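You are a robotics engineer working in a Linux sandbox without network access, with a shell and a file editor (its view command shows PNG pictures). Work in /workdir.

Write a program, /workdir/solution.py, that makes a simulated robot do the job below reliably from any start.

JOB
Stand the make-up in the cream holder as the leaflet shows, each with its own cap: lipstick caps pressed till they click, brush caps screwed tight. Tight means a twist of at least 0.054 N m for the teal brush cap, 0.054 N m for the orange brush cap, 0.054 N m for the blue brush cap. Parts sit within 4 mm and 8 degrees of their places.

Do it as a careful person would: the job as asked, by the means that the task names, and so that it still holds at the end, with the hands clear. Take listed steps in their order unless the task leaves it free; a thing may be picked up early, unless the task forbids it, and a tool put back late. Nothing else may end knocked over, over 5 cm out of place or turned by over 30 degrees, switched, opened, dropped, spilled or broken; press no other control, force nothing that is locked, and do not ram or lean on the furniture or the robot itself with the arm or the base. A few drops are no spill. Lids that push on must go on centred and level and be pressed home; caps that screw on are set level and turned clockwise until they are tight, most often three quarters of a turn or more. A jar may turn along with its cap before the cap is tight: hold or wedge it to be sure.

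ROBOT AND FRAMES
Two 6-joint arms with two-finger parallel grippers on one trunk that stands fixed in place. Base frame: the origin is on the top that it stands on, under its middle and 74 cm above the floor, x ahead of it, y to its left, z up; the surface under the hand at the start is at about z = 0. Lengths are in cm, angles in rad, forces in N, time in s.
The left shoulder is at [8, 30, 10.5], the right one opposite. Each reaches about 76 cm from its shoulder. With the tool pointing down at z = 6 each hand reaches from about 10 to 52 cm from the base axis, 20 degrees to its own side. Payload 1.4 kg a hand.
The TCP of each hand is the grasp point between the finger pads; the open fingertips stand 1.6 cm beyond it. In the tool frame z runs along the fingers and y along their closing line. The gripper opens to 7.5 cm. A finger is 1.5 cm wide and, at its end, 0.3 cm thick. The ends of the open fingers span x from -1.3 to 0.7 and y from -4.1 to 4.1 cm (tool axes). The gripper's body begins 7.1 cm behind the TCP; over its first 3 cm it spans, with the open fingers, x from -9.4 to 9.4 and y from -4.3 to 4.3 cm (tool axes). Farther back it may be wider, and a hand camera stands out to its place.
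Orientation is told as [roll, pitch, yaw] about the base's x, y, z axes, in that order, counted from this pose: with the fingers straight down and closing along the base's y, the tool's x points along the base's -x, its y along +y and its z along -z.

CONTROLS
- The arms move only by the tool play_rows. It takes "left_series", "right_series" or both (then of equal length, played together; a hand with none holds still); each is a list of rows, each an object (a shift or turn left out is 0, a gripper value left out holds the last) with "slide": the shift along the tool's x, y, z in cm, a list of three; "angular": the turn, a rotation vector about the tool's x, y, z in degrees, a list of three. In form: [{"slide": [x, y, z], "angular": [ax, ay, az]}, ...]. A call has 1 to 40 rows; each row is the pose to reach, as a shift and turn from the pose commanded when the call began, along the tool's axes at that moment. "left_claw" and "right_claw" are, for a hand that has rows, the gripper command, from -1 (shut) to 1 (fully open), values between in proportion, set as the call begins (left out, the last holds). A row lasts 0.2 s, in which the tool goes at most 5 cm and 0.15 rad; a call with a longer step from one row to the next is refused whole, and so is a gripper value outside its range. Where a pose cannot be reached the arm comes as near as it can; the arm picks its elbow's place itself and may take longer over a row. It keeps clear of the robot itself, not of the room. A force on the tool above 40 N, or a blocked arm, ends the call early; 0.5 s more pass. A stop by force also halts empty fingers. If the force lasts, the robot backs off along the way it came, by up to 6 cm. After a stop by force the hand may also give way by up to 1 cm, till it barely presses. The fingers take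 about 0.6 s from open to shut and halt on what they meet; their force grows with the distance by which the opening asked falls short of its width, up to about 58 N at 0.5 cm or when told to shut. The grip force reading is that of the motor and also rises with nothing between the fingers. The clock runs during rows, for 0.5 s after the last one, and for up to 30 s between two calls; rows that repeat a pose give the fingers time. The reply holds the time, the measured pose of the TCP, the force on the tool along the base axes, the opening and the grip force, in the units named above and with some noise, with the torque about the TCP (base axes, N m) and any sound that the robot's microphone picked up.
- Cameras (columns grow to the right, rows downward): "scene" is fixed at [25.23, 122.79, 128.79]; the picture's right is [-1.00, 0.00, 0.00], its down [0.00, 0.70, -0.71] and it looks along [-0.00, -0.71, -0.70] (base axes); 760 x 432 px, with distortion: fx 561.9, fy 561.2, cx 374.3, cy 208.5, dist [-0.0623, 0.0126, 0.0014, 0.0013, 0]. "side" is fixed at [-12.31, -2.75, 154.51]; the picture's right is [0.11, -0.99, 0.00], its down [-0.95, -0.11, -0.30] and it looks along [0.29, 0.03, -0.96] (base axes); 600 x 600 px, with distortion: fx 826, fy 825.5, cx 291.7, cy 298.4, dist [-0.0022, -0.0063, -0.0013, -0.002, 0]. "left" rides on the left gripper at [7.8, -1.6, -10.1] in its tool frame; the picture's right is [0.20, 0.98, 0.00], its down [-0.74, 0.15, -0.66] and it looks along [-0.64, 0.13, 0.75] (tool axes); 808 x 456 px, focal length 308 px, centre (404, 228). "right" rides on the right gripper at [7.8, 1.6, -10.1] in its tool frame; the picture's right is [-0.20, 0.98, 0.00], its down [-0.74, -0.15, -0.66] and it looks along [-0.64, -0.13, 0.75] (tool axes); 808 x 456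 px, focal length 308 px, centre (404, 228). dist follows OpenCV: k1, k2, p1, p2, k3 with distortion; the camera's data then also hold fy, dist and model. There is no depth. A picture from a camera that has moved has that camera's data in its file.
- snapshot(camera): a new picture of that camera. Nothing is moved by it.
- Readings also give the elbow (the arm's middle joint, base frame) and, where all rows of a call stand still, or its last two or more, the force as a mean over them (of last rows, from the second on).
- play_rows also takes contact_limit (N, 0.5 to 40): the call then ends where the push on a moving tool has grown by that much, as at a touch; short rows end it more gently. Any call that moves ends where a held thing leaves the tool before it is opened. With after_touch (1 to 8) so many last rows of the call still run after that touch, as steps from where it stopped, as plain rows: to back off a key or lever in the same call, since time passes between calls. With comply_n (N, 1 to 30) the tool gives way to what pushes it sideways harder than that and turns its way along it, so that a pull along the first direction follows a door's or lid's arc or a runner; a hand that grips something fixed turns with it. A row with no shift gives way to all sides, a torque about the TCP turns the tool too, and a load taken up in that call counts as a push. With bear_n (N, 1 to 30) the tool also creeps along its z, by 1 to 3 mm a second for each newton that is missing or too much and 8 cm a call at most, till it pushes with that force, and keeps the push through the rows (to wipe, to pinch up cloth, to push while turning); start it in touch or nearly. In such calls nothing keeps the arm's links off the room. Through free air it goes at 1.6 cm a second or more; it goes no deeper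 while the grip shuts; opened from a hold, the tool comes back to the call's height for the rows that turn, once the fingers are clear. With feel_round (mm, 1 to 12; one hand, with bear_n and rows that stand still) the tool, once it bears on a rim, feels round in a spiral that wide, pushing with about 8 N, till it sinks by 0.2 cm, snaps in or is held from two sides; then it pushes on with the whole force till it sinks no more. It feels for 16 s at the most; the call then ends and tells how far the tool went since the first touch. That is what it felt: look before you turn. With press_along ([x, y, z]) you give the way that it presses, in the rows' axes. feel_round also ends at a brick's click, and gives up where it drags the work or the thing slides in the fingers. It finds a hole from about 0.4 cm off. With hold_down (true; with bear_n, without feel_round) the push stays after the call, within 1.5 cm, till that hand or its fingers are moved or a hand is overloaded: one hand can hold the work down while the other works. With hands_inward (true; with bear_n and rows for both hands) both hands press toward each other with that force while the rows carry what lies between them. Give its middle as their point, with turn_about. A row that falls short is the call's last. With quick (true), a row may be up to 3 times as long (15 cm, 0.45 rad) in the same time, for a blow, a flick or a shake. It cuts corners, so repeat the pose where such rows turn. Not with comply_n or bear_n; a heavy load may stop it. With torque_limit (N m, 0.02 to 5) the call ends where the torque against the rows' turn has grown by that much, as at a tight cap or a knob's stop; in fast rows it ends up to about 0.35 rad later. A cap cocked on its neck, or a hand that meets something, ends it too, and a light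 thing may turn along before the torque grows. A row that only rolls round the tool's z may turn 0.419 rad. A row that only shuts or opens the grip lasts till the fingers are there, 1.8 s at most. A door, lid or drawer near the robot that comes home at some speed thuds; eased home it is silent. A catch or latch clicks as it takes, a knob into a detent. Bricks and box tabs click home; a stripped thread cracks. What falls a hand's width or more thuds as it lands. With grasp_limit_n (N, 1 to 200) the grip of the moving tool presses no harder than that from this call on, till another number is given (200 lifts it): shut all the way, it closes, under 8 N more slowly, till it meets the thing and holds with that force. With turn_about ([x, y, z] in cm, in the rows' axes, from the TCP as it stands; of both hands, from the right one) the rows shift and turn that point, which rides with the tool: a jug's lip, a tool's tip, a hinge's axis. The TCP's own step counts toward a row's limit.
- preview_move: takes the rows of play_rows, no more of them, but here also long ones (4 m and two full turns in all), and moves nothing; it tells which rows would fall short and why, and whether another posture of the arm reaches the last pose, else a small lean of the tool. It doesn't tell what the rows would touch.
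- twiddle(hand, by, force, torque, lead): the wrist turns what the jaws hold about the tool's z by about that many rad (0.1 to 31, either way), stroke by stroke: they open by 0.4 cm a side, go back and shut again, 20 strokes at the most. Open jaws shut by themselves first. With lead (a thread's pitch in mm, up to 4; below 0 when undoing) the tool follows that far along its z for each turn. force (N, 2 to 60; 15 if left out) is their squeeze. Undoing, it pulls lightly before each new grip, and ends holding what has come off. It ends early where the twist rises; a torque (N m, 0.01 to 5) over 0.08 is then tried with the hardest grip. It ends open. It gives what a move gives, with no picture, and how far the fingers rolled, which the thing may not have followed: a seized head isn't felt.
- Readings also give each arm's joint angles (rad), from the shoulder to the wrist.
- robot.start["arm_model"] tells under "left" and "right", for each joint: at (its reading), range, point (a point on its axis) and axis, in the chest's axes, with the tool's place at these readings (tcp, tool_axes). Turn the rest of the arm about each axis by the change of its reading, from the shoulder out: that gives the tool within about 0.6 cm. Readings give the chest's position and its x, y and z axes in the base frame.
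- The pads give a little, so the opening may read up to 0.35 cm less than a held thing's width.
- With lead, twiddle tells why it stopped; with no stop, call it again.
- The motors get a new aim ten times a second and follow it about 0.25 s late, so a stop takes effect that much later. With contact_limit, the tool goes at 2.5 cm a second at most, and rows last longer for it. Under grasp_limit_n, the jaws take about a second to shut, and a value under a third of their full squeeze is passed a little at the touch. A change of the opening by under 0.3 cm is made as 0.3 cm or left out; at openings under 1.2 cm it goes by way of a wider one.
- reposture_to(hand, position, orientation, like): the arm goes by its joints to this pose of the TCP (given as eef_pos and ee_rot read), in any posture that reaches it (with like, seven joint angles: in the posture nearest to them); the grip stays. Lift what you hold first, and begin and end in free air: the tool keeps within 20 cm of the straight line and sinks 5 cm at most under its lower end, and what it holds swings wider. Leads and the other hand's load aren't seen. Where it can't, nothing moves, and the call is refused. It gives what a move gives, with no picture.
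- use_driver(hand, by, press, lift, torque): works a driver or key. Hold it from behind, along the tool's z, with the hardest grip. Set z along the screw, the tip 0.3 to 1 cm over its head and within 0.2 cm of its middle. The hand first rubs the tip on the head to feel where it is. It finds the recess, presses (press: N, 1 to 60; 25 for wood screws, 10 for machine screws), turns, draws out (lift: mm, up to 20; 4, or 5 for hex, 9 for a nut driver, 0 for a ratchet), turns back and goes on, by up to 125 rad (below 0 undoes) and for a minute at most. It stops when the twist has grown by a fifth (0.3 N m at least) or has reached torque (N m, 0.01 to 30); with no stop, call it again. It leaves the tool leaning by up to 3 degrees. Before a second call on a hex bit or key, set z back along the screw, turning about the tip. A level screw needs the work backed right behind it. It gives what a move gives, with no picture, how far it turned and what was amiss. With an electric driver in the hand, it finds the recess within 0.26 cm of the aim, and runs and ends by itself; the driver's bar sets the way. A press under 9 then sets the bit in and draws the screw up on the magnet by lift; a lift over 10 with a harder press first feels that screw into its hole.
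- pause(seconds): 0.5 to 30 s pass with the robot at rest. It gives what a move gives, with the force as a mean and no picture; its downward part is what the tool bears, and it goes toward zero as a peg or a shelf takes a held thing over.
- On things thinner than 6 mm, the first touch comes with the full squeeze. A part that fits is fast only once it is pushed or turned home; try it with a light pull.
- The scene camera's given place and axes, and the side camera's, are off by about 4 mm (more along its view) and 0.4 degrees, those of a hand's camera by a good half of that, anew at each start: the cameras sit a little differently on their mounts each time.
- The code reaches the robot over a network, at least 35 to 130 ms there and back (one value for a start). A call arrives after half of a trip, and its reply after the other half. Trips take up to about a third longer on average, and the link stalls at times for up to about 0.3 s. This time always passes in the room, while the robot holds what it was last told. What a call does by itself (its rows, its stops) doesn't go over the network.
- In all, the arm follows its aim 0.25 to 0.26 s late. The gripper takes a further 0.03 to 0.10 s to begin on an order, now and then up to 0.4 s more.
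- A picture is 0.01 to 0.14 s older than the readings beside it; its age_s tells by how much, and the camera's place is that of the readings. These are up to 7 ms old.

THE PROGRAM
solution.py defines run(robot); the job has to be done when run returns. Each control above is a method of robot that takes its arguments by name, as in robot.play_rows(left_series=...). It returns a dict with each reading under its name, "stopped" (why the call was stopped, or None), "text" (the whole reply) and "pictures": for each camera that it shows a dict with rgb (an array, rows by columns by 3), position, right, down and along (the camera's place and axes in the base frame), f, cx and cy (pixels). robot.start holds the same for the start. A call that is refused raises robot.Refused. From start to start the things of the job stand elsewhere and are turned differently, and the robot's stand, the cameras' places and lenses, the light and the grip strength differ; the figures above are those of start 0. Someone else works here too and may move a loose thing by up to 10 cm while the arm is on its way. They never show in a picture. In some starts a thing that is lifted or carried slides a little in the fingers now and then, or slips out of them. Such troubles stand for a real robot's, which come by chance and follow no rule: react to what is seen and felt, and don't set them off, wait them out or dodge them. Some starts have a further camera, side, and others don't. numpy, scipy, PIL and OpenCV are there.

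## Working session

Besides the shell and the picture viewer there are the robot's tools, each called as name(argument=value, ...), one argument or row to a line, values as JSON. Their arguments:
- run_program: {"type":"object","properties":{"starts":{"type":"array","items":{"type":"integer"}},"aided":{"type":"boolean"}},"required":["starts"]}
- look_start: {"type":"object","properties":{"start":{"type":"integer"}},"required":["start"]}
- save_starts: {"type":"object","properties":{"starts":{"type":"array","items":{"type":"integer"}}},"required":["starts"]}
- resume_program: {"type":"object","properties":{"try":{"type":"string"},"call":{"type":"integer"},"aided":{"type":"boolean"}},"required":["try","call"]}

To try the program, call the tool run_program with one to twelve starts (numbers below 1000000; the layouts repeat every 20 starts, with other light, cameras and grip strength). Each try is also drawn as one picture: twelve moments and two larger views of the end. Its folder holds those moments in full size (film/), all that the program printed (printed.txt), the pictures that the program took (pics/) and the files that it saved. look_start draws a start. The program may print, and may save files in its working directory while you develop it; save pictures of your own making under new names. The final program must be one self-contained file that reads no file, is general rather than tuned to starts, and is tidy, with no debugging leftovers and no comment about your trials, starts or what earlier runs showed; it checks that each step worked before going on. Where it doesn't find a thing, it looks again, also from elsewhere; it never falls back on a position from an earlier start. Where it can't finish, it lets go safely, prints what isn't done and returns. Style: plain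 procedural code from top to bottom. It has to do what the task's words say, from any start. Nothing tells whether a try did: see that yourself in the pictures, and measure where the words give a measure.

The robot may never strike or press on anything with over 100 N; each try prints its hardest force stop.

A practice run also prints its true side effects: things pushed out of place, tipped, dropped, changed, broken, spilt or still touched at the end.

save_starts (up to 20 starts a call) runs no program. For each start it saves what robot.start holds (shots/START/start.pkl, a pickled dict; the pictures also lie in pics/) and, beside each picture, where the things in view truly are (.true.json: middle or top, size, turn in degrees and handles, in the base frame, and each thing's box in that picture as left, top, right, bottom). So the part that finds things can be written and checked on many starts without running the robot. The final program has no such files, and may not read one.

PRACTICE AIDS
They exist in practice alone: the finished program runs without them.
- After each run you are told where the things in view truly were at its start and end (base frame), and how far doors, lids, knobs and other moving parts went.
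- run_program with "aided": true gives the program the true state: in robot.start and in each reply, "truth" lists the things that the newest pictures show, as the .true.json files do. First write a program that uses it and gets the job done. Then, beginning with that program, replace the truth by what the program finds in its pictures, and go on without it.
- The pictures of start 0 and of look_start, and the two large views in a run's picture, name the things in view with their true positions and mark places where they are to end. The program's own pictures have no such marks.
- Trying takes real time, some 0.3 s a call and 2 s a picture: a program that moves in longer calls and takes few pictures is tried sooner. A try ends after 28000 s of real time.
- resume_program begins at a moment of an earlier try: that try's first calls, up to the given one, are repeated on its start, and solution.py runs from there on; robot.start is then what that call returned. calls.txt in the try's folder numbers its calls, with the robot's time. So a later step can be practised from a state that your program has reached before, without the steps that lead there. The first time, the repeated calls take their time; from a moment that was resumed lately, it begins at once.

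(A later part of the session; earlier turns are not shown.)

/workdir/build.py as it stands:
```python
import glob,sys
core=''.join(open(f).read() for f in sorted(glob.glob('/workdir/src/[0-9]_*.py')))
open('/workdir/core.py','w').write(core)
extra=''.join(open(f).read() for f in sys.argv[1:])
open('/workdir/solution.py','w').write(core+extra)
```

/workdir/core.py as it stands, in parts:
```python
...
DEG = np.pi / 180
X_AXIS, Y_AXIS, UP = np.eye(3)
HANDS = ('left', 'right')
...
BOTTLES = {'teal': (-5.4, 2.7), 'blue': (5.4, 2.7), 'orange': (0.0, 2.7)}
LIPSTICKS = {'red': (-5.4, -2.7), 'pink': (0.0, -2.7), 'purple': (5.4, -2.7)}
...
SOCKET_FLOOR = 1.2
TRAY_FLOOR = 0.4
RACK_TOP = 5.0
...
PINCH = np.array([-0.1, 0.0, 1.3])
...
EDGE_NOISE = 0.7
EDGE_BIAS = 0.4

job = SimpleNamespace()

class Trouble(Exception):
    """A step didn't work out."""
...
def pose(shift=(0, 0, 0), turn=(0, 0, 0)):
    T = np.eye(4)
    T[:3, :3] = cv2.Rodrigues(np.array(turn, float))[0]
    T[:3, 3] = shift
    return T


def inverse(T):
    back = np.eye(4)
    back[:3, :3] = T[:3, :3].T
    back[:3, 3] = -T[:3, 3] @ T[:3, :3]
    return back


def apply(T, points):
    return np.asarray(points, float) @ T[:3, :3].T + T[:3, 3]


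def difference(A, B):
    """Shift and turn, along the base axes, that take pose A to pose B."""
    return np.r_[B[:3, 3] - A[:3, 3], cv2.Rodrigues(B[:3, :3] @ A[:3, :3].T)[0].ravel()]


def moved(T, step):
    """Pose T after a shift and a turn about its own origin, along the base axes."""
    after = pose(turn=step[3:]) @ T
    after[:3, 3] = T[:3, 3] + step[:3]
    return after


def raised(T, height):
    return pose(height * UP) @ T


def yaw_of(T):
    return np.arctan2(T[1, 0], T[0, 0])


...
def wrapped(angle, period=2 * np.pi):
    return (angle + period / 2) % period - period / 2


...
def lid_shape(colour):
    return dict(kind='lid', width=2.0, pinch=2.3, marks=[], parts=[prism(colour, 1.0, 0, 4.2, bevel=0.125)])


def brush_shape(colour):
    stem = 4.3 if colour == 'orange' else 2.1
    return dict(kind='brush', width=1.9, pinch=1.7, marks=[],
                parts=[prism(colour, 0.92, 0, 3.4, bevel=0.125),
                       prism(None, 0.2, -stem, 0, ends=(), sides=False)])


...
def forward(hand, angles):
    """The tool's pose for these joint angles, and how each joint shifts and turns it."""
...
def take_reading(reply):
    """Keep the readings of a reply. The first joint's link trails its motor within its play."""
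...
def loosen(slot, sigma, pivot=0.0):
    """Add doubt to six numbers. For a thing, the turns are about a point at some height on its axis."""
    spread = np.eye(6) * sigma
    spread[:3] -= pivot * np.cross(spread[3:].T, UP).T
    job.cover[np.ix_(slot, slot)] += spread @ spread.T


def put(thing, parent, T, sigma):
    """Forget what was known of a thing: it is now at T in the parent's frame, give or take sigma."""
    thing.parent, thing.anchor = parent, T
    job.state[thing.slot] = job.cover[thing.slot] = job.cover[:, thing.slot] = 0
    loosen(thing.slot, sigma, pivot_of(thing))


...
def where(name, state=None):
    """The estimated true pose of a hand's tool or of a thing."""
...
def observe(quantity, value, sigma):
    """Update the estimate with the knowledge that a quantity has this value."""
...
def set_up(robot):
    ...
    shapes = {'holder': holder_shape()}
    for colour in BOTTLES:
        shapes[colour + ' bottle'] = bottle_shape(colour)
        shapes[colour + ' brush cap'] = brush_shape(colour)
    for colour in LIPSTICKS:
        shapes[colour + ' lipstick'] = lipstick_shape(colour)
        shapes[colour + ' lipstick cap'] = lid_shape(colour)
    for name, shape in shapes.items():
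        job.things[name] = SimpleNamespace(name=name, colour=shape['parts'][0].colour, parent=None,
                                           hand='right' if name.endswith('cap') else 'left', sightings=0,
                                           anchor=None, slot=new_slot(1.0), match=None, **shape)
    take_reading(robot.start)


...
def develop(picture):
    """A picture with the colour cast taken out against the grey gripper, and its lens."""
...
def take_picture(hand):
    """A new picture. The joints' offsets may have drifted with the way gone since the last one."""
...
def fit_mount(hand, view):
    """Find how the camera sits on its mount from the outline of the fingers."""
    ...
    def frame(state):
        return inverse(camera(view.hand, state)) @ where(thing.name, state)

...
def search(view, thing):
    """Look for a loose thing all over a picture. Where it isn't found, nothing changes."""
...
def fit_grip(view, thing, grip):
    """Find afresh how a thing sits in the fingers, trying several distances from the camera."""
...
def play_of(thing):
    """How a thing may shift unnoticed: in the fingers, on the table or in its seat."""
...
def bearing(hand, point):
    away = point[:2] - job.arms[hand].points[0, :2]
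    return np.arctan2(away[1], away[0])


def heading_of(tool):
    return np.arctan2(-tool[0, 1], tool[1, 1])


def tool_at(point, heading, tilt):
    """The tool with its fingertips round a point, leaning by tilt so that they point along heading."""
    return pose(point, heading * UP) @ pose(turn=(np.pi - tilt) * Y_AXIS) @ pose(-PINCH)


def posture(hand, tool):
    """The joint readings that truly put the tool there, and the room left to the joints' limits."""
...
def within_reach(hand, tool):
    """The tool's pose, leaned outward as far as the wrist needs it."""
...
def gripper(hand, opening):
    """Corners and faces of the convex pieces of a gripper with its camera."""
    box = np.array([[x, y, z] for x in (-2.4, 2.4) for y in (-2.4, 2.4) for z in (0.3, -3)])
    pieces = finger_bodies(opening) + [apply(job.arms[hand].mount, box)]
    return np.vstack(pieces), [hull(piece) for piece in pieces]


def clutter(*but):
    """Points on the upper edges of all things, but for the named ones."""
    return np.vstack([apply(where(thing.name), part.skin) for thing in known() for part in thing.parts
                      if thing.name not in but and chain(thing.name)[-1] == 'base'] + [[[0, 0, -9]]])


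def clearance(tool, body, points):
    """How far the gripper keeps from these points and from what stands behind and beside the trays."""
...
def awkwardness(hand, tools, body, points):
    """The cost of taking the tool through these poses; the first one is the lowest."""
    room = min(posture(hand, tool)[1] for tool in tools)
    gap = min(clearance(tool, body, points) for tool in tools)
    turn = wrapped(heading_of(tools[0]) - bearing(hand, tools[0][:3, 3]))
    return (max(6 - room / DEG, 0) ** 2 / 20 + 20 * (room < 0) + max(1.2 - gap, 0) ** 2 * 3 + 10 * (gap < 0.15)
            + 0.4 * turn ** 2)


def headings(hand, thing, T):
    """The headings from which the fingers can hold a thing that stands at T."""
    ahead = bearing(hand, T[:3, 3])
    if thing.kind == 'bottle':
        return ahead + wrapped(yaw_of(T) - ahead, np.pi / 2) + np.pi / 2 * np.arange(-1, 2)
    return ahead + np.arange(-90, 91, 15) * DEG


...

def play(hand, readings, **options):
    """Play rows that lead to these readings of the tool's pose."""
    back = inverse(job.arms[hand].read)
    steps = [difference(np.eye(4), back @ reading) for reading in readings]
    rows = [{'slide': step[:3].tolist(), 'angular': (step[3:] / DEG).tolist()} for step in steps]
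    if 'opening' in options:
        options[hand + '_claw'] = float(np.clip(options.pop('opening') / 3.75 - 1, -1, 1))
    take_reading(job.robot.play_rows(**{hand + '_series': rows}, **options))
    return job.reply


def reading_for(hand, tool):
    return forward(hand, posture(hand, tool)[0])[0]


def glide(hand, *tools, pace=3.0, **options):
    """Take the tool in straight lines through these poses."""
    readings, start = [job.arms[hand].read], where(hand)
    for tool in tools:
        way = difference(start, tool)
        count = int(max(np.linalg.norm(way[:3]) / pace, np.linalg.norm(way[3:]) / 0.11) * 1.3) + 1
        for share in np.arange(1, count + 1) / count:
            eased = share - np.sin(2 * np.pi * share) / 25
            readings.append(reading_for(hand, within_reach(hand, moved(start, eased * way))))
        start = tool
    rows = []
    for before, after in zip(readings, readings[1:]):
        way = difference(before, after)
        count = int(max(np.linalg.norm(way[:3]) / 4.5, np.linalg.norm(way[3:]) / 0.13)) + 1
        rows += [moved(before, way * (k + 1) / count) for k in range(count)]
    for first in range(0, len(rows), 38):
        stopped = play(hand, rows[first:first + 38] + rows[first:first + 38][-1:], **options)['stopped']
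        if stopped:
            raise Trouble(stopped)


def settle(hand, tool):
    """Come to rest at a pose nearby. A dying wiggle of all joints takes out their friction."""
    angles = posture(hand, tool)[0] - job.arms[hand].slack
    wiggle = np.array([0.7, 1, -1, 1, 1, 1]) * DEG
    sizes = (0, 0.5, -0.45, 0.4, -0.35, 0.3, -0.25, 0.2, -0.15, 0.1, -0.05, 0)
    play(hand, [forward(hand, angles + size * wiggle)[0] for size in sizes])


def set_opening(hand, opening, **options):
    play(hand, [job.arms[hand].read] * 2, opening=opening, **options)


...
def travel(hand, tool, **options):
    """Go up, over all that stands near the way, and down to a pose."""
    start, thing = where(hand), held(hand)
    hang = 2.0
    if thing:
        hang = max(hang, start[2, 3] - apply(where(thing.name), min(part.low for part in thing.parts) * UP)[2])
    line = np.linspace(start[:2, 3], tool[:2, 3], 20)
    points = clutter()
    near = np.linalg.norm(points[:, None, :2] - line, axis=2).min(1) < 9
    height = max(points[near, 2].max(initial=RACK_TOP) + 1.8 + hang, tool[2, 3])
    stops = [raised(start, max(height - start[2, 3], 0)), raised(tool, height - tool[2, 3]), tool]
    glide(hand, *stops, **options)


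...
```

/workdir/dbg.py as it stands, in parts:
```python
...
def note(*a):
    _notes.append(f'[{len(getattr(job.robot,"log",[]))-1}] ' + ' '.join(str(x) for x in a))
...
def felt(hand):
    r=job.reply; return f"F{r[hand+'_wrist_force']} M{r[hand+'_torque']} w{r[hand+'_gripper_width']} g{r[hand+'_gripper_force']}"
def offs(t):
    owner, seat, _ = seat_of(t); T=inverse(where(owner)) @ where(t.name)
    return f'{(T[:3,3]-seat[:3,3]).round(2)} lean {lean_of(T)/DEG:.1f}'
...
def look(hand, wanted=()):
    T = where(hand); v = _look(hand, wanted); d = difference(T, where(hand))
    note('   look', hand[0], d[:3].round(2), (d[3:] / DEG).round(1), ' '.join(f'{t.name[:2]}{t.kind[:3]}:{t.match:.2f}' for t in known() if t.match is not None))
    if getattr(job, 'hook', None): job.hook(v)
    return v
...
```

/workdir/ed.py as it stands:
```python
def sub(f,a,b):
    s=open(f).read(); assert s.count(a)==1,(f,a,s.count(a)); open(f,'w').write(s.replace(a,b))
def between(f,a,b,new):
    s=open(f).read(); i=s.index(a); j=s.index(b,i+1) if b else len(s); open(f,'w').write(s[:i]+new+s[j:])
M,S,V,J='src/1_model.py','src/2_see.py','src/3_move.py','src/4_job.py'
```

```bash
cd /workdir && python - <<'E'
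from ed import *
between(V,'def play(','def reading_for','''def play(hand, readings, **options):
    """Play rows that lead to these readings of the tool's pose."""
    arm = job.arms[hand]
    steps = [difference(np.eye(4), inverse(arm.read) @ reading) for reading in readings]
    rows = [{'slide': step[:3].tolist(), 'angular': (step[3:] / DEG).tolist()} for step in steps]
    if 'opening' in options:
        options[hand + '_claw'] = float(np.clip(options.pop('opening') / 3.75 - 1, -1, 1))
    reply = job.robot.play_rows(**{hand + '_series': rows}, **options)
    take_reading(reply)
    arm.sent = arm.read if reply['stopped'] else arm.sent @ pose(steps[-1][:3], steps[-1][3:])
    job.clicked |= any(sound in reply.get('heard', '') for sound in ('snap', 'click'))
    return reply['stopped']


def play_through(hand, readings, **options):
    """Go through these readings in rows of a length that the robot takes."""
    rows = []
    for before, after in zip([job.arms[hand].read] + readings, readings):
        way = difference(before, after)
        count = int(max(np.linalg.norm(way[:3]) / 4.5, np.linalg.norm(way[3:]) / 0.13)) + 1
        rows += [moved(before, way * (k + 1) / count) for k in range(count)]
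    for first in range(0, len(rows), 38):
        stopped = play(hand, rows[first:first + 38] + rows[first:first + 38][-1:], **options)
        if stopped:
            raise Trouble(stopped.split(';')[0])


''')
between(V,"    readings, start = [job.arms[hand].read], where(hand)","    for tool in tools","    readings, start = [], where(hand)\n")
between(V,"        start = tool\n    rows = []","def settle","        start = tool\n    play_through(hand, readings, **options)\n\n\n")
sub(V,"    play(hand, [forward(hand, angles + size * wiggle)[0] for size in sizes])","    play_through(hand, [forward(hand, angles + size * wiggle)[0] for size in sizes])")
sub(V,"0.1, -0.05, 0)","0.1, -0.05, 0)")
sub(M,"    take_reading(robot.start)","    job.working, job.clicked = None, False\n    take_reading(robot.start)\n    for arm in job.arms.values():\n        arm.sent = arm.read")
sub(M,"anchor=None, slot","done=False, anchor=None, slot")
E
cat > src/4_job.py <<'E'


# ---------------------------------------------------------------- finding the things

def viewpoint(hand, x, y, z=16.0, turn=0.0):
    point = np.array([x, y, z])
    return within_reach(hand, tool_at(point, bearing(hand, point) + turn, 0))


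def park(hand):
    travel(hand, viewpoint(hand, 24, 30 * job.arms[hand].side, 15), opening=7.5)


def work_with(hand):
    """One hand works at a time, while the other waits at its side."""
    if job.working not in (None, hand):
        park(job.working)
    job.working = hand


def survey(hand):
    """Find the holder, which also tells the arm's offsets, and then the things on this hand's side."""
    work_with(hand)
    side, holder = job.arms[hand].side, job.things['holder']
    holder.parent, holder.sightings = None, 0
    for x, y in ((29, 9), (36, 8), (23, 4), (31, 0), (39, -2), (25, -6), (33, 16)):
        glide(hand, viewpoint(hand, x, y * side, 17))
        look(hand, [holder])
        if holder.match == 0:
            holder.parent, holder.sightings = None, 0
        if holder.sightings > 1:
            break
    else:
        raise Trouble('the holder was not found')
    own = [thing for thing in job.things.values() if thing.hand == hand and thing is not holder]
    middle = where('holder')[1, 3] + 20 * side
    for x, y in ((37, 0), (32, 3), (27, 0), (23, -3), (41, -4), (30, -7), (36, 8), (25, 8), (21, 3), (33, -2)):
        glide(hand, viewpoint(hand, x, middle + y * side, 16))
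        look(hand, own)
        for thing in own:
            if thing.match == 0 and thing.sightings < 2:
                thing.parent, thing.sightings = None, 0
        if all(thing.sightings > 1 for thing in own):
            break


def find_again(hand, thing):
    """Look for a thing round the place where it was last."""
    x, y = where(thing.name)[:2, 3]
    floor = RACK_TOP if thing.kind == 'brush' else TRAY_FLOOR
    put(thing, 'base', pose([x, y, floor]), [0.5, 0.5, 0.1, 0.002, 0.002, 0.002])
    glide(hand, raised(where(hand), max(14 - where(hand)[2, 3], 0)), opening=7.5)
    for dx, dy in ((0, 0), (-5, 4), (-5, -4), (4, -6), (4, 6)):
        glide(hand, viewpoint(hand, min(x + dx, job.far - 4), y + dy, 14))
        thing.parent = None
        view = look(hand)
        thing.parent = 'base'
        if search(view, thing):
            return
    thing.parent = None


# ---------------------------------------------------------------- choosing grips

def seat_of(thing):
    """What a thing belongs in or on, and its pose in that frame."""
    if thing.kind in ('bottle', 'lipstick'):
        return 'holder', pose([*(BOTTLES | LIPSTICKS)[thing.colour], SOCKET_FLOOR])
    owner = job.things[thing.colour + (' lipstick' if thing.kind == 'lid' else ' bottle')]
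    return owner.name, pose((owner.parts[0].high + thing.stand_off) * UP)


def entry_of(thing):
    """The height over its seat at which a thing's lower end meets the top of what takes it."""
    owner, seat = seat_of(thing)
    return job.things[owner].parts[-1].high - seat[2, 3] - thing.low


def gap_of(thing, state=None):
    """How high a thing is over its seat."""
    owner, seat = seat_of(thing)
    return (inverse(where(owner, state) @ seat) @ where(thing.name, state))[2, 3]


def seated(thing, heading, height=0.0):
    """The pose of a thing at some height over its seat."""
    owner, seat = seat_of(thing)
    T = where(owner) @ seat
    if thing.kind == 'bottle':
        heading += wrapped(yaw_of(T) - heading, np.pi / 2)
    return pose(T[:3, 3] + height * UP, heading * UP)


def best_placing(hand, thing, grip):
    """The cost and the heading of the handiest way to seat a thing whose pose in the tool is grip."""
    body, points = gripper(hand, thing.width + 1.2), clutter(thing.name, seat_of(thing)[0], 'holder')
    heights = (0, entry_of(thing) + 1)
    return min((awkwardness(hand, [seated(thing, heading, height) @ inverse(grip) for height in heights], body, points),
                heading) for heading in headings(hand, thing, seated(thing, 0)))


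def best_grasp(hand, thing):
    """The heading and tilt that suit both the picking and the seating of a thing."""
    T, body, points = where(thing.name), gripper(hand, thing.width + 1.8), clutter(thing.name)
    point, heights = apply(T, thing.pinch * UP), (0, 1.5 - thing.low)
    options = []
    for tilt in np.arange(4, 41, 4) * DEG:
        cost, heading = min((awkwardness(hand, [tool_at(point + height * UP, heading, tilt) for height in heights],
                                         body, points), heading) for heading in headings(hand, thing, T))
        cost += best_placing(hand, thing, inverse(tool_at(thing.pinch * UP, 0, tilt)))[0] + 3 * tilt ** 2
        options.append((cost, heading, tilt))
        if cost > min(options)[0] + 0.3 and min(options)[0] < 1:
            break
    note('grasp', thing.name, np.round(np.array(min(options)) / [1, DEG, DEG], 1))
    return min(options)[1:]


def best_stroke(hand, cap):
    """The worth, the tilt and the first and last heading of the best clockwise stroke on a cap."""
    point = apply(seated(cap, 0), cap.pinch * UP)
    body, points = gripper(hand, cap.width + 1.4), clutter(cap.name, seat_of(cap)[0], 'holder')
    options = [(-9.0, 0.0, 0.0, 0.0)]
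    for tilt in np.arange(0, 33, 4) * DEG:
        free = []
        for heading in bearing(hand, point) + np.arange(90, -91, -10) * DEG:
            tool = tool_at(point, heading, tilt)
            fine = posture(hand, tool)[1] > 3 * DEG and clearance(tool, body, points) > 0.6
            free = (free + [heading])[-13:] if fine else []
            if free:
                turn = abs(wrapped((free[0] + heading) / 2 - bearing(hand, point)))
                options.append((free[0] - heading - 2 * tilt - 0.05 * turn, tilt, free[0], heading))
    return max(options)


# ---------------------------------------------------------------- the steps

def steer(hand, aim, point, within):
    """Look and correct till a point of the tool is within some cm of where aim() wants it."""
    for attempt in range(7):
        look(hand)
        tool, target = where(hand), aim()
        error = apply(target, point) - apply(tool, point)
        turn = np.linalg.norm(difference(tool, target)[3:])
        note('steer', error.round(2), round(turn / DEG, 1))
        if np.hypot(*error[:2]) < within * (1 + attempt / 5) and abs(error[2]) < 0.35 and turn < 2 * DEG:
            return
        if np.hypot(*error[:2]) > 2.5 or turn > 25 * DEG:
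            raise Trouble('the goal has moved')
        settle(hand, target)


def gripping(hand, thing):
    return abs(job.arms[hand].opening - thing.width) < 0.45


def pick(hand, thing):
    """Take a standing thing by its upper part and lift it."""
    def aim(height):
        T = where(thing.name)
        turn = wrapped(yaw_of(T) - heading, np.pi / 2) if thing.kind == 'bottle' else 0
        return within_reach(hand, tool_at(apply(T, thing.pinch * UP) + height * UP, heading + turn, tilt))

    above = thing.high - thing.pinch + 1.3
    for _ in range(4):
        planned = where(thing.name)
        heading, tilt = best_grasp(hand, thing)
        travel(hand, aim(max(above + 1.5, 10.5 - planned[2, 3] - thing.pinch)), opening=thing.width + 1.8,
               grasp_limit_n=20)
        look(hand)
        if not thing.match:
            raise Trouble('it is not where it was')
        change = difference(planned, where(thing.name))
        if np.hypot(*change[:2]) < 1.2 and abs(change[5]) < 0.2:
            break
    glide(hand, aim(above), pace=1)
    steer(hand, lambda: aim(above), PINCH, 0.3)
    glide(hand, aim(0), pace=1, contact_limit=12)
    steer(hand, lambda: aim(0), PINCH, 0.16)
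    T = inverse(where(hand)) @ where(thing.name)
    thing.home = where(thing.name)
    set_opening(hand, 0)
    note('grip', felt(hand))
    if not gripping(hand, thing):
        raise Trouble('the grip missed')
    grip = pose(T[:3, 3] * [1, 0, 1], np.arctan2(T[0, 2], T[2, 2]) * Y_AXIS)
    fit_grip(take_picture(hand), thing, grip)
    note('regrip', thing.match, difference(grip, inverse(where(hand)) @ where(thing.name))[:3].round(2))
    glide(hand, raised(where(hand), 1.5 - thing.low), pace=1)
    look(hand)


def insert(hand, thing):
    """Carry a thing to its seat and lower it. Where it catches on the rim, lift it and aim anew."""
    def aim(height, aside=0.0):
        return seated(thing, heading, height) @ pose(aside * X_AXIS) @ inverse(where(thing.name)) @ where(hand)

    entry = entry_of(thing)
    for _ in range(4):
        planned = seated(thing, 0)
        heading = best_placing(hand, thing, inverse(where(hand)) @ where(thing.name))[1]
        travel(hand, aim(entry + 3.5))
        look(hand)
        if not gripping(hand, thing):
            raise Trouble('it has left the fingers')
        change = difference(planned, seated(thing, 0))
        if np.hypot(*change[:2]) < 1.2 and abs(change[5]) < 0.2:
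            break
    for aside in (0, 0, 0.2, -0.2, 0.35, -0.35):
        tip = apply(inverse(where(hand)) @ where(thing.name), thing.low * UP)
        glide(hand, aim(entry + 0.8, aside), pace=1)
        steer(hand, lambda: aim(entry + 0.8, aside), tip, 0.08)
        for _ in range(8):
            height = max(gap_of(thing) - 1.6, -0.7)
            glide(hand, aim(height, aside), pace=0.4)
            look(hand)
            note('lowered', round(height, 2), offs(thing), felt(hand))
            if height < -0.3 or gap_of(thing) > height + 0.6:
                break
        if gap_of(thing) < 0.45:
            return
        if abs(gap_of(thing) - entry) < 0.5:
            loosen(thing.slot, 0.5 * play_of(thing), thing.pinch)
            observe(lambda state: gap_of(thing, state), entry - 0.1, 0.1)
            look(hand)
            note('touch', offs(thing))
    raise Trouble('it does not go into its place')


def press(hand):
    """Push straight down, harder and harder, till a click is heard; then take the push off."""
    arm = job.arms[hand]
    set_opening(hand, 0, grasp_limit_n=40)
    start, sent = arm.read, arm.sent
    down = start[:3, :3] @ -where(hand)[2, :3]
    force = np.zeros(3)
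    for _ in range(14):
        if job.clicked or force[2] > 31:
            break
        target = pose(arm.read[:3, 3] - start[:3, 3] + 0.8 * down + 0.1 * force * [1, 1, 0]) @ start
        if play(hand, [moved(arm.read, difference(arm.read, target) / 2)] + [target] * 3):
            break
        force = np.array(job.reply.get(hand + '_mean force', job.reply[hand + '_wrist_force']))
        note('press', force, (arm.read[:3, 3] - start[:3, 3]).round(2), job.clicked)
    way = difference(arm.read, arm.read @ inverse(arm.sent) @ sent)
    play_through(hand, [moved(arm.read, way * share) for share in np.linspace(0.1, 1, 10)])
    note('eased', felt(hand))
    if not job.clicked:
        raise Trouble('it did not click')


def let_go(hand, thing):
    """Open the fingers, rise, and make sure that the thing stands in its seat."""
    owner, seat = seat_of(thing)
    set_opening(hand, thing.width + 1.4)
    put(thing, owner, seat, [0.05, 0.05, 0.3, 1.5 * DEG, 1.5 * DEG, 2 * DEG])
    glide(hand, raised(where(hand), thing.high - thing.pinch + 2), pace=1)
    look(hand)
    note('seated', thing.match, offs(thing))
    if not thing.match:
        glide(hand, raised(where(hand), 3))
        look(hand)
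    if not thing.match or gap_of(thing) > 0.6:
        raise Trouble('it is not in its seat')


def screw(cap):
    """Turn a cap clockwise, stroke by stroke, till the twist stops the hand at once after a new grip."""
    def aim(heading, height=0.0):
        return tool_at(apply(seated(cap, 0, height), cap.pinch * UP), heading, tilt)

    def arc(start, end, step, height):
        return [reading_for(hand, aim(heading, height))
                for heading in np.linspace(start, end, int(abs(end - start) / step) + 2)]

    strokes = {hand: best_stroke(hand, cap) for hand in HANDS}
    hand = max(HANDS, key=lambda hand: strokes[hand][0] + 0.5 * (hand == job.working))
    _, tilt, first, last = strokes[hand]
    note('stroke', hand, np.round(np.array(strokes[hand]) / DEG))
    if first - last < 25 * DEG:
        raise Trouble('there is no room to turn it')
    work_with(hand)
    above = cap.high - cap.pinch + 1.5
    travel(hand, within_reach(hand, aim(first, above + 1.5)), opening=cap.width + 1.4, grasp_limit_n=20)
    steer(hand, lambda: within_reach(hand, aim(first, above)), PINCH, 0.3)
    glide(hand, aim(first), pace=1, contact_limit=12)
    turned, tight = 0.0, False
    while not tight and turned < 6 * np.pi:
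        steer(hand, lambda: aim(first), PINCH, 0.2)
        set_opening(hand, 0)
        if not gripping(hand, cap):
            raise Trouble('the grip missed')
        start = heading_of(where(hand))
        stopped = play(hand, arc(start, last, 3.5 * DEG, -0.5)[:40], torque_limit=TWIST)
        stroke = wrapped(start - heading_of(where(hand)))
        turned += max(stroke, 15 * DEG)
        note('turned', round(stroke / DEG), round(turned / DEG), bool(stopped), felt(hand))
        tight = bool(stopped) and 'torque' in stopped and stroke < 20 * DEG
        set_opening(hand, cap.width + 1.4)
        put(cap, *seat_of(cap), [0.03, 0.03, 0.3, 0.01, 0.01, 0.01])
        if not tight:
            play_through(hand, arc(start - stroke, first, 6 * DEG, 0))
    glide(hand, raised(where(hand), above + 0.5), pace=1)
    look(hand)
    note('screwed', cap.match, offs(cap))
    if not tight or (cap.match and gap_of(cap) > -cap.stand_off / 2):
        raise Trouble('it is not screwed down')


def put_back(hand, thing):
    """Set a held thing down where it was taken."""
    def aim(height):
        return within_reach(hand, raised(thing.home, height) @ inverse(where(thing.name)) @ where(hand))

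    travel(hand, aim(1.5 - thing.low))
    steer(hand, lambda: aim(1.5 - thing.low), PINCH, 0.1)
    glide(hand, aim(-0.4), pace=0.5)
    set_opening(hand, thing.width + 1.8)
    put(thing, 'base', thing.home, [0.3, 0.3, 0.1, 0.002, 0.002, 0.1])
    glide(hand, raised(where(hand), thing.high - thing.pinch + 2), pace=1)


def fit_in(thing):
    """One try at bringing a thing to its seat, from whatever state it is in, and closing it."""
    hand = thing.hand
    if thing.parent != seat_of(thing)[0]:
        work_with(hand)
        if thing.parent == 'base':
            pick(hand, thing)
        job.clicked = False
        insert(hand, thing)
        if thing.kind == 'lid':
            press(hand)
        let_go(hand, thing)
    if thing.kind == 'brush':
        screw(thing)


def recover(thing):
    """After trouble, find out where the thing is."""
    hand = job.working
    if thing.parent == hand and gripping(hand, thing):
        return
    set_opening(hand, thing.width + 1.8)
    if thing.parent == seat_of(thing)[0]:
        glide(hand, raised(where(hand), max(14 - where(hand)[2, 3], 0)))
        look(hand)
        if thing.match:
            return
    find_again(hand, thing)


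def run(robot):
    set_up(robot)
    for hand in HANDS:
        fit_mount(hand, develop(robot.start['pictures'][hand]))
    for hand in HANDS[::-1]:
        survey(hand)
    points = clutter()
    job.far, job.wide = min(points[:, 0].max() + 1, 47), points[:, 1].max() + 4
    for kind in ('bottle', 'brush', 'lipstick', 'lid'):
        for thing in [thing for thing in job.things.values() if thing.kind == kind]:
            for attempt in range(4):
                if not thing.parent or not (kind in ('bottle', 'lipstick') or job.things[seat_of(thing)[0]].done):
                    break
                try:
                    fit_in(thing)
                    thing.done = True
                    break
                except Trouble as trouble:
                    print(f'{thing.name}: {trouble}')
                    note('TROUBLE', thing.name, trouble)
                    recover(thing)
            if thing.parent in HANDS:
                put_back(thing.parent, thing)
    park(job.working)
    undone = [thing.name for thing in job.things.values() if not thing.done and thing.kind != 'holder']
    print('Not done: ' + ', '.join(undone) if undone else 'All done.')
E
python - <<'E'
from ed import *
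sub(M,"        job.things[name] = SimpleNamespace(name=name, colour=shape['parts'][0].colour, parent=None,","        job.things[name] = SimpleNamespace(name=name, colour=shape['parts'][0].colour, parent=None,\n                                           low=min(part.low for part in shape['parts']),\n                                           high=max(part.high for part in shape['parts']),")
sub(M,"kind='lid', width=2.0,","kind='lid', stand_off=0.2, width=2.0,")
sub(M,"kind='brush', width=1.9,","kind='brush', stand_off=0.4, width=1.9,")
sub(M,"EDGE_BIAS = 0.4\n","EDGE_BIAS = 0.4\nTWIST = 0.08\n")
sub(V,"min(part.low for part in thing.parts) * UP","thing.low * UP")
sub('dbg.py',"owner, seat, _ = seat_of(t)","owner, seat = seat_of(t)")
E
python build.py dbg.py && python -c "import solution"
```

```text
(no output)
```

run_program(
  starts=[0,19,7],
)

```text
start 0: the program ran to its end; ended at 1406 s after 685 calls; force stops 0; side effects: none; picture: runs/013_start0/film.png
truly, at the start (base frame, cm): cream make-up holder middle [38.4, 1.2, 1.5], turned -27.0 degrees; red lipstick middle [26.3, 18.9, 3.6], turned -95.0 degrees; pink lipstick middle [27.3, 29.7, 3.6], turned -95.0 degrees; purple lipstick middle [26.8, 24.3, 3.6], turned -95.0 degrees; teal nail varnish middle [35.8, 23.5, 2.6], turned -105.0 degrees; orange lip gloss middle [35.3, 18.1, 3.7], turned -93.0 degrees; blue nail varnish middle [36.3, 28.8, 2.6], turned -81.0 degrees; red lipstick cap middle [32.3, -20.3, 2.5], turned 90.0 degrees; pink lipstick cap middle [32.3, -25.7, 2.5], turned 90.0 degrees; purple lipstick cap middle [32.3, -14.9, 2.5], turned 90.0 degrees; teal brush cap middle [41.3, -25.7, 5.7], turned 90.0 degrees; orange brush cap middle [41.3, -14.9,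 4.6], turned 90.0 degrees; blue brush cap middle [41.3, -20.3, 5.7], turned 90.0 degrees; grey cap tray middle [36.8, -20.3, 2.5], turned -90.0 degrees; blue make-up tray middle [31.3, 23.9, 0.7], turned -95.0 degrees; folded pink t-shirt middle [32.8, -43.1, 3.1], turned -89.0 degrees
truly, at the end (base frame, cm): cream make-up holder middle [38.4, 1.2, 1.5], turned -28.0 degrees; red lipstick middle [32.3, 1.3, 4.4], turned -113.0 degrees; pink lipstick middle [37.1, -1.2, 4.4], turned -169.0 degrees; purple lipstick middle [41.9, -3.8, 4.4], turned -124.0 degrees; teal nail varnish middle [34.8, 6.0, 3.4], turned -120.0 degrees; orange lip gloss middle [39.6, 3.5, 4.5], turned -121.0 degrees; blue nail varnish middle [44.4, 1.0, 3.4], turned -118.0 degrees; red lipstick cap middle [32.3, 1.3, 6.1], turned 121.0 degrees; pink lipstick cap middle [37.1, -1.2, 6.1], turned 123.0 degrees; purple lipstick cap middle [41.9, -3.8, 6.1], turned 90.0 degrees; teal brush cap middle [34.8, 6.0, 5.3], turned -50.0 degrees; orange brush cap middle [39.6, 3.5, 6.4], turned -72.0 degrees; blue brush cap middle [44.4, 1.0, 5.3], turned -67.0 degrees; blue make-up tray middle [31.3, 23.9, 0.7], turned -95.0 degrees; folded pink t-shirt middle [32.8, -43.1, 3.1], turned -89.0 degrees; folded green t-shirt middle [33.6, -42.6, 1.0], turned -91.0 degrees
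blue brush cap: it is not screwed down
blue brush cap: it is not screwed down
All done.

start 19: the program ran to its end; ended at 1588 s after 731 calls; force stops 0; side effects: none; picture: runs/013_start19/film.png
truly, at the start (base frame, cm): cream make-up holder middle [37.1, 7.5, 1.5], turned -107.0 degrees; red lipstick middle [28.7, 23.6, 3.6], turned -85.0 degrees; pink lipstick middle [27.9, 34.3, 3.6], turned -85.0 degrees; purple lipstick middle [28.3, 28.9, 3.6], turned -85.0 degrees; teal nail varnish middle [37.3, 29.7, 2.6], turned -95.0 degrees; orange lip gloss middle [37.7, 24.3, 3.7], turned -83.0 degrees; blue nail varnish middle [36.8, 35.0, 2.6], turned -71.0 degrees; red lipstick cap middle [27.3, -15.3, 2.5], turned 90.0 degrees; pink lipstick cap middle [27.3, -20.7, 2.5], turned 90.0 degrees; purple lipstick cap middle [27.3, -9.9, 2.5], turned 90.0 degrees; teal brush cap middle [36.3, -20.7, 5.7], turned 90.0 degrees; orange brush cap middle [36.3, -9.9, 4.6], turned 90.0 degrees; blue brush cap middle [36.3, -15.3, 5.7], turned 90.0 degrees; blue make-up tray middle [32.8, 29.3, 0.7], turned -85.0 degrees; folded pink t-shirt middle [27.8, -38.1, 3.1], turned -89.0 degrees; folded green t-shirt middle [28.6, -37.6, 1.0], turned -91.0 degrees
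truly, at the end (base frame, cm): cream make-up holder middle [37.1, 7.6, 1.5], turned -107.0 degrees; red lipstick middle [36.0, 13.7, 4.4], turned -98.0 degrees; pink lipstick middle [34.4, 8.5, 4.4], turned -134.0 degrees; purple lipstick middle [32.8, 3.3, 4.4], turned -114.0 degrees; teal nail varnish middle [41.1, 12.0, 3.4], turned -109.0 degrees; orange lip gloss middle [39.6, 6.8, 4.5], turned -110.0 degrees; blue nail varnish middle [37.9, 1.7, 3.4], turned -108.0 degrees; red lipstick cap middle [36.0, 13.7, 6.1], turned 94.0 degrees; pink lipstick cap middle [34.4, 8.5, 6.1], turned 119.0 degrees; purple lipstick cap middle [32.8, 3.3, 6.1], turned 97.0 degrees; teal brush cap middle [41.1, 12.0, 5.3], turned -58.0 degrees; orange brush cap middle [39.6, 6.8, 6.4], turned -80.0 degrees; blue brush cap middle [37.9, 1.7, 5.3], turned -73.0 degrees; folded pink t-shirt middle [27.8, -38.1, 3.1], turned -89.0 degrees; folded green t-shirt middle [28.6, -37.6, 1.0], turned -91.0 degrees; blue make-up tray middle [32.8, 29.3, 0.7], turned -85.0 degrees
blue brush cap: it is not screwed down
orange brush cap: it is not screwed down
All done.

start 7: the program ran to its end; ended at 737 s after 469 calls; force stops 0; side effects: none; picture: runs/013_start7/film.png
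truly, at the start (base frame, cm): cream make-up holder middle [30.3, -8.1, 1.5], turned 19.0 degrees; red lipstick middle [24.9, 7.4, 3.6], turned -84.0 degrees; pink lipstick middle [23.9, 18.2, 3.6], turned -84.0 degrees; purple lipstick middle [24.4, 12.8, 3.6], turned -84.0 degrees; teal nail varnish middle [33.4, 13.7, 2.6], turned -94.0 degrees; orange lip gloss middle [33.9, 8.3, 3.7], turned -82.0 degrees; blue nail varnish middle [32.8, 19.1, 2.6], turned -70.0 degrees; red lipstick cap middle [26.8, -29.4, 2.5], turned 95.0 degrees; pink lipstick cap middle [27.3, -34.8, 2.5], turned 95.0 degrees; purple lipstick cap middle [26.3, -24.0, 2.5], turned 95.0 degrees; teal brush cap middle [36.2, -34.0, 5.7], turned 95.0 degrees; orange brush cap middle [35.3, -23.2, 4.6], turned 95.0 degrees; blue brush cap middle [35.7, -28.6, 5.7], turned 95.0 degrees; grey cap tray middle [31.3, -29.0, 2.5], turned -85.0 degrees; white laundry basket middle [29.3, 39.2, 3.0], turned 0.0 degrees; purple pyjama t-shirt middle [29.3, 41.1, 3.0], its own corners (two of the hem, then the upper outer ends) [[38.6, 34.9, 0.6], [23.0, 32.4, 0.6], [27.1, 35.3, 1.9], [36.9, 44.2, 0.5]], the middle of its top edge [21.7, 42.9, 0.5], 22% lying open
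truly, at the end (base frame, cm): cream make-up holder middle [30.3, -8.1, 1.5], turned 19.0 degrees; red lipstick middle [26.1, -12.5, 4.4], turned -99.0 degrees; pink lipstick middle [31.2, -10.7, 4.4], turned -109.0 degrees; purple lipstick middle [36.4, -9.0, 4.4], turned -94.0 degrees; teal nail varnish middle [24.3, -7.4, 3.4], turned -161.0 degrees; orange lip gloss middle [29.4, -5.6, 4.5], turned -164.0 degrees; blue nail varnish middle [34.5, -3.9, 3.4], turned -161.0 degrees; red lipstick cap middle [26.1, -12.5, 6.1], turned 134.0 degrees; pink lipstick cap middle [31.2, -10.7, 6.1], turned 143.0 degrees; purple lipstick cap middle [36.4, -9.0, 6.1], turned 114.0 degrees; teal brush cap middle [24.3, -7.4, 5.7], turned 152.0 degrees; orange brush cap middle [29.4, -5.6, 6.4], turned -55.0 degrees; blue brush cap middle [34.5, -3.9, 5.7], turned 135.0 degrees; grey cap tray middle [31.3, -29.0, 2.5], turned -85.0 degrees; purple pyjama t-shirt middle [29.3, 41.1, 3.0], its own corners (two of the hem, then the upper outer ends) [[38.6, 34.9, 0.6], [23.0, 32.4, 0.6], [27.1, 35.3, 1.9], [36.9, 44.2, 0.5]], the middle of its top edge [21.7, 42.9, 0.5], 22% lying open; white laundry basket middle [29.3, 39.2, 3.0], turned 0.0 degrees
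teal brush cap: it is not in its seat
blue brush cap: it is not in its seat
blue brush cap: it is not where it was
Not done: teal brush cap, blue brush cap
```

```bash
cd /workdir && for s in 0 19 7; do echo == $s; grep -E "grasp|stroke|turned|screwed|seated|TROUBLE|touch|eased" runs/013_start$s/notes.txt | sed -e 's/F\[.*//' | cut -c1-110 | awk '{ if ($2=="turned") printf "%s/%s/%s ", $3,$4,substr($5,1,1); else print }' ; done | head -150
```

```text
== 0
[23] grasp teal bottle [  0.4 -13.    4. ]
[50] seated 0.8627450980392157 [0.01 0.03 0.  ] lean 0.4
[50] grasp blue bottle [ 0.2 10.8 12. ]
[77] seated 0.9797979797979798 [ 0.01 -0.01 -0.  ] lean 1.5
[77] grasp orange bottle [ 0.1 -4.7  4. ]
[100] touch [0.16 0.17 1.65] lean 4.2
[115] touch [-0.28  0.01  1.62] lean 0.9
[128] seated 0.8604651162790697 [ 0.    0.03 -0.04] lean 0.3
[129] grasp teal brush cap [ 0.2  6.8 16. ]
[156] seated 0.631578947368421 [ 0.03 -0.01  0.01] lean 0.4
[156] stroke left [120.   0.  21. -99.]
119/119/F 120/239/F 119/358/F 120/478/F 102/579/T 118/697/F 119/817/F 13/832/T [217] screwed 0.42 [-0.01  0.   -0.38] lean 0.2
[218] grasp blue brush cap [ 0.4 14.8 20. ]
[245] seated 0.6842105263157895 [ 0.03 -0.02  0.11] lean 0.7
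[245] stroke right [ 72.  24.  98. -22.]
120/120/F 120/240/F 120/360/F 120/480/F 120/600/F 119/719/F 118/838/F 119/957/F 119/1075/F 119/1194/F [316] screwed 0.5172413793103449 [-0.   -0.   -0.45] lean 0.0
[316] TROUBLE blue brush cap it is not screwed down
[319] stroke right [ 72.  24.  98. -22.]
118/118/F 119/237/F 118/355/F 118/473/F 119/592/F 119/711/F 118/830/F 119/949/F 119/1067/F 119/1187/F [384] screwed 0.5517241379310345 [-0.   -0.   -0.47] lean 0.1
[384] TROUBLE blue brush cap it is not screwed down
[387] stroke right [ 72.  24.  98. -22.]
16/16/T [400] screwed 0.5 [-0.03 -0.01 -0.39] lean 0.5
[400] grasp orange brush cap [ 0.5 22.3 24. ]
[433] seated 0.7627118644067796 [ 0.04 -0.03 -0.13] lean 0.8
[433] stroke left [112.   4.  23. -97.]
119/119/F 119/238/F 119/357/F 120/477/F 119/596/F 53/649/T 6/664/T [499] screwed 0.8148148148148148 [ 0.02 -0.03 -0.66] lean 0.4
[499] grasp red lipstick [  0.  -28.4   4. ]
[522] seated 0.963855421686747 [0.02 0.02 0.21] lean 0.4
[522] grasp pink lipstick [ 0.1 -1.8  4. ]
[547] seated 0.8875 [0.01 0.01 0.17] lean 0.5
[547] grasp purple lipstick [  0.1 -15.9  12. ]
[574] seated 0.813953488372093 [0.   0.02 0.17] lean 1.3
[575] grasp red lipstick cap [ 0.1 18.8 12. ]
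[610] eased 
[613] seated 0.7121212121212122 [ 0.01 -0.02 -0.26] lean 0.9
[613] grasp pink lipstick cap [ 0.2  8.6 12. ]
[646] eased 
[649] seated 0.6818181818181818 [-0.02 -0.01 -0.25] lean 1.1
[649] grasp purple lipstick cap [ 0.2 28.3 16. ]
[681] eased 
[684] seated 0.7205882352941176 [ 0.01 -0.02 -0.4 ] lean 0.3
== 19
[27] grasp teal bottle [ 0.4 -6.4  4. ]
[54] seated 0.9117647058823529 [0.02 0.02 0.06] lean 0.8
[54] grasp blue bottle [ 0.1 18.2  4. ]
[79] seated 0.9603960396039604 [ 0.01  0.01 -0.01] lean 1.2
[79] grasp orange bottle [0.1 2.3 4. ]
[102] seated 0.7906976744186046 [-0.    0.01 -0.1 ] lean 0.3
[103] grasp teal brush cap [ 0.7 17.1 28. ]
[140] seated 0.9344262295081968 [0.01 0.02 0.01] lean 1.0
[140] stroke left [120.   0.  32. -88.]
119/119/F 118/238/F 119/357/F 120/477/F 68/544/T 120/664/F 98/763/T 110/873/T 4/888/T [208] screwed 0.0 [ 0. -0.  0.] lean 0.0
[209] grasp blue brush cap [ 0.1 25.9  8. ]
[236] seated 0.6481481481481481 [-0.01  0.   -0.02] lean 0.9
[236] stroke right [112.   4. 105. -15.]
119/119/F 120/240/F 120/360/F 120/479/F 118/598/F 94/692/T 111/803/T 113/916/T 58/973/T 120/1093/F [329] screwed 0.5471698113207547 [ 0.01 -0.   -0.39] lean 0.2
[329] TROUBLE blue brush cap it is not screwed down
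[332] stroke right [112.   4. 105. -15.]
120/120/T 111/231/T 119/350/F 105/455/T 4/470/T [377] screwed 0.5283018867924528 [ 0.01 -0.01 -0.39] lean 0.2
[377] grasp orange brush cap [ 0.5 33.6 24. ]
[408] seated 0.7413793103448276 [0.01 0.   0.06] lean 0.9
[408] stroke left [112.   4.  25. -95.]
120/120/F 119/239/F 119/359/F 121/479/F 118/597/F 95/693/T 119/812/F 112/924/T 96/1020/T 49/1069/T 120/1190/F [487] screwed 0.6981132075471698 [ 0.01 -0.   -0.43] lean 0.2
[487] TROUBLE orange brush cap it is not screwed down
[490] stroke left [112.   4.  25. -95.]
120/120/F 99/219/T 115/335/T 94/429/T 48/477/T 6/492/T [532] screwed 0.7358490566037735 [-0.01 -0.02 -0.48] lean 0.2
[532] grasp red lipstick [  0.1 -15.9   8. ]
[561] seated 0.9529411764705882 [-0.    0.01  0.18] lean 0.1
[561] grasp pink lipstick [ 0.3 11.  16. ]
[588] seated 0.8313253012048193 [0.   0.01 0.22] lean 0.4
[588] grasp purple lipstick [ 0.1 -2.9  4. ]
[609] seated 0.8192771084337349 [-0.01  0.02  0.28] lean 0.1
[610] grasp red lipstick cap [ 0.6 50.4 24. ]
[645] eased 
[648] seated 0.7428571428571429 [ 0.   -0.01 -0.27] lean 0.7
[648] grasp pink lipstick cap [ 0.2 24.3 16. ]
[688] eased 
[691] seated 0.8088235294117647 [-0.02 -0.05 -0.2 ] lean 0.3
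[691] grasp purple lipstick cap [ 0.1 43.9  8. ]
[727] eased 
[730] seated 0.7846153846153846 [-0.02 -0.04 -0.29] lean 0.5
== 7
[35] grasp teal bottle [ 0.5 -3.8  8. ]
[60] seated 0.8247422680412371 [-0.01 -0.02  0.02] lean 0.8
[60] grasp blue bottle [ 0.3 22.   4. ]
[87] seated 0.9223300970873787 [-0.01 -0.01 -0.02] lean 0.9
[87] grasp orange bottle [0.3 6.3 4. ]
[116] seated 0.6744186046511628 [ 0.03 -0.   -0.03] lean 0.2
[117] grasp teal brush cap [ 0.  -7.5  4. ]
[146] seated 0.0 [ 0.  0. -0.] lean 0.0
[148] TROUBLE teal brush cap it is not in its seat
[162] grasp blue brush cap [0.  2.7 4. ]
[187] seated 0.0 [ 0. -0.  0.] lean 0.0
[189] TROUBLE blue brush cap it is not in its seat
[199] grasp blue brush cap [ 0.  42.3  4. ]
[201] TROUBLE blue brush cap it is not where it was
[213] grasp orange brush cap [ 0.1 13.   8. ]
[240] seated 0.5370370370370371 [-0.03 -0.   -0.46] lean 0.9
[240] stroke right [120.   0. 106. -14.]
120/120/F 120/240/F 120/360/F 119/479/F 66/545/T 13/560/T [286] screwed 0.7058823529411765 [-0.01 -0.01 -0.45] lean 0.2
[287] grasp red lipstick [  0.1 -50.   12. ]
[312] seated 0.9080459770114943 [ 0.   -0.01  0.22] lean 0.3
[312] grasp pink lipstick [  0.1 -33.4  12. ]
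[339] seated 0.7195121951219512 [ 0.02 -0.01  0.22] lean 0.1
[339] grasp purple lipstick [  0.2 -43.2  16. ]
[366] seated 0.7126436781609196 [ 0.   -0.01  0.23] lean 0.8
[367] grasp red lipstick cap [0.  1.7 4. ]
[395] eased 
[398] seated 0.8412698412698413 [-0.02 -0.   -0.35] lean 1.8
[398] grasp pink lipstick cap [  0.  -12.3   4. ]
[429] eased 
[432] seated 0.78125 [-0.01  0.01 -0.28] lean 0.6
[432] grasp purple lipstick cap [ 0.  16.2  4. ]
[465] eased 
[468] seated 0.828125 [-0.01  0.02 -0.25] lean 0.7
```

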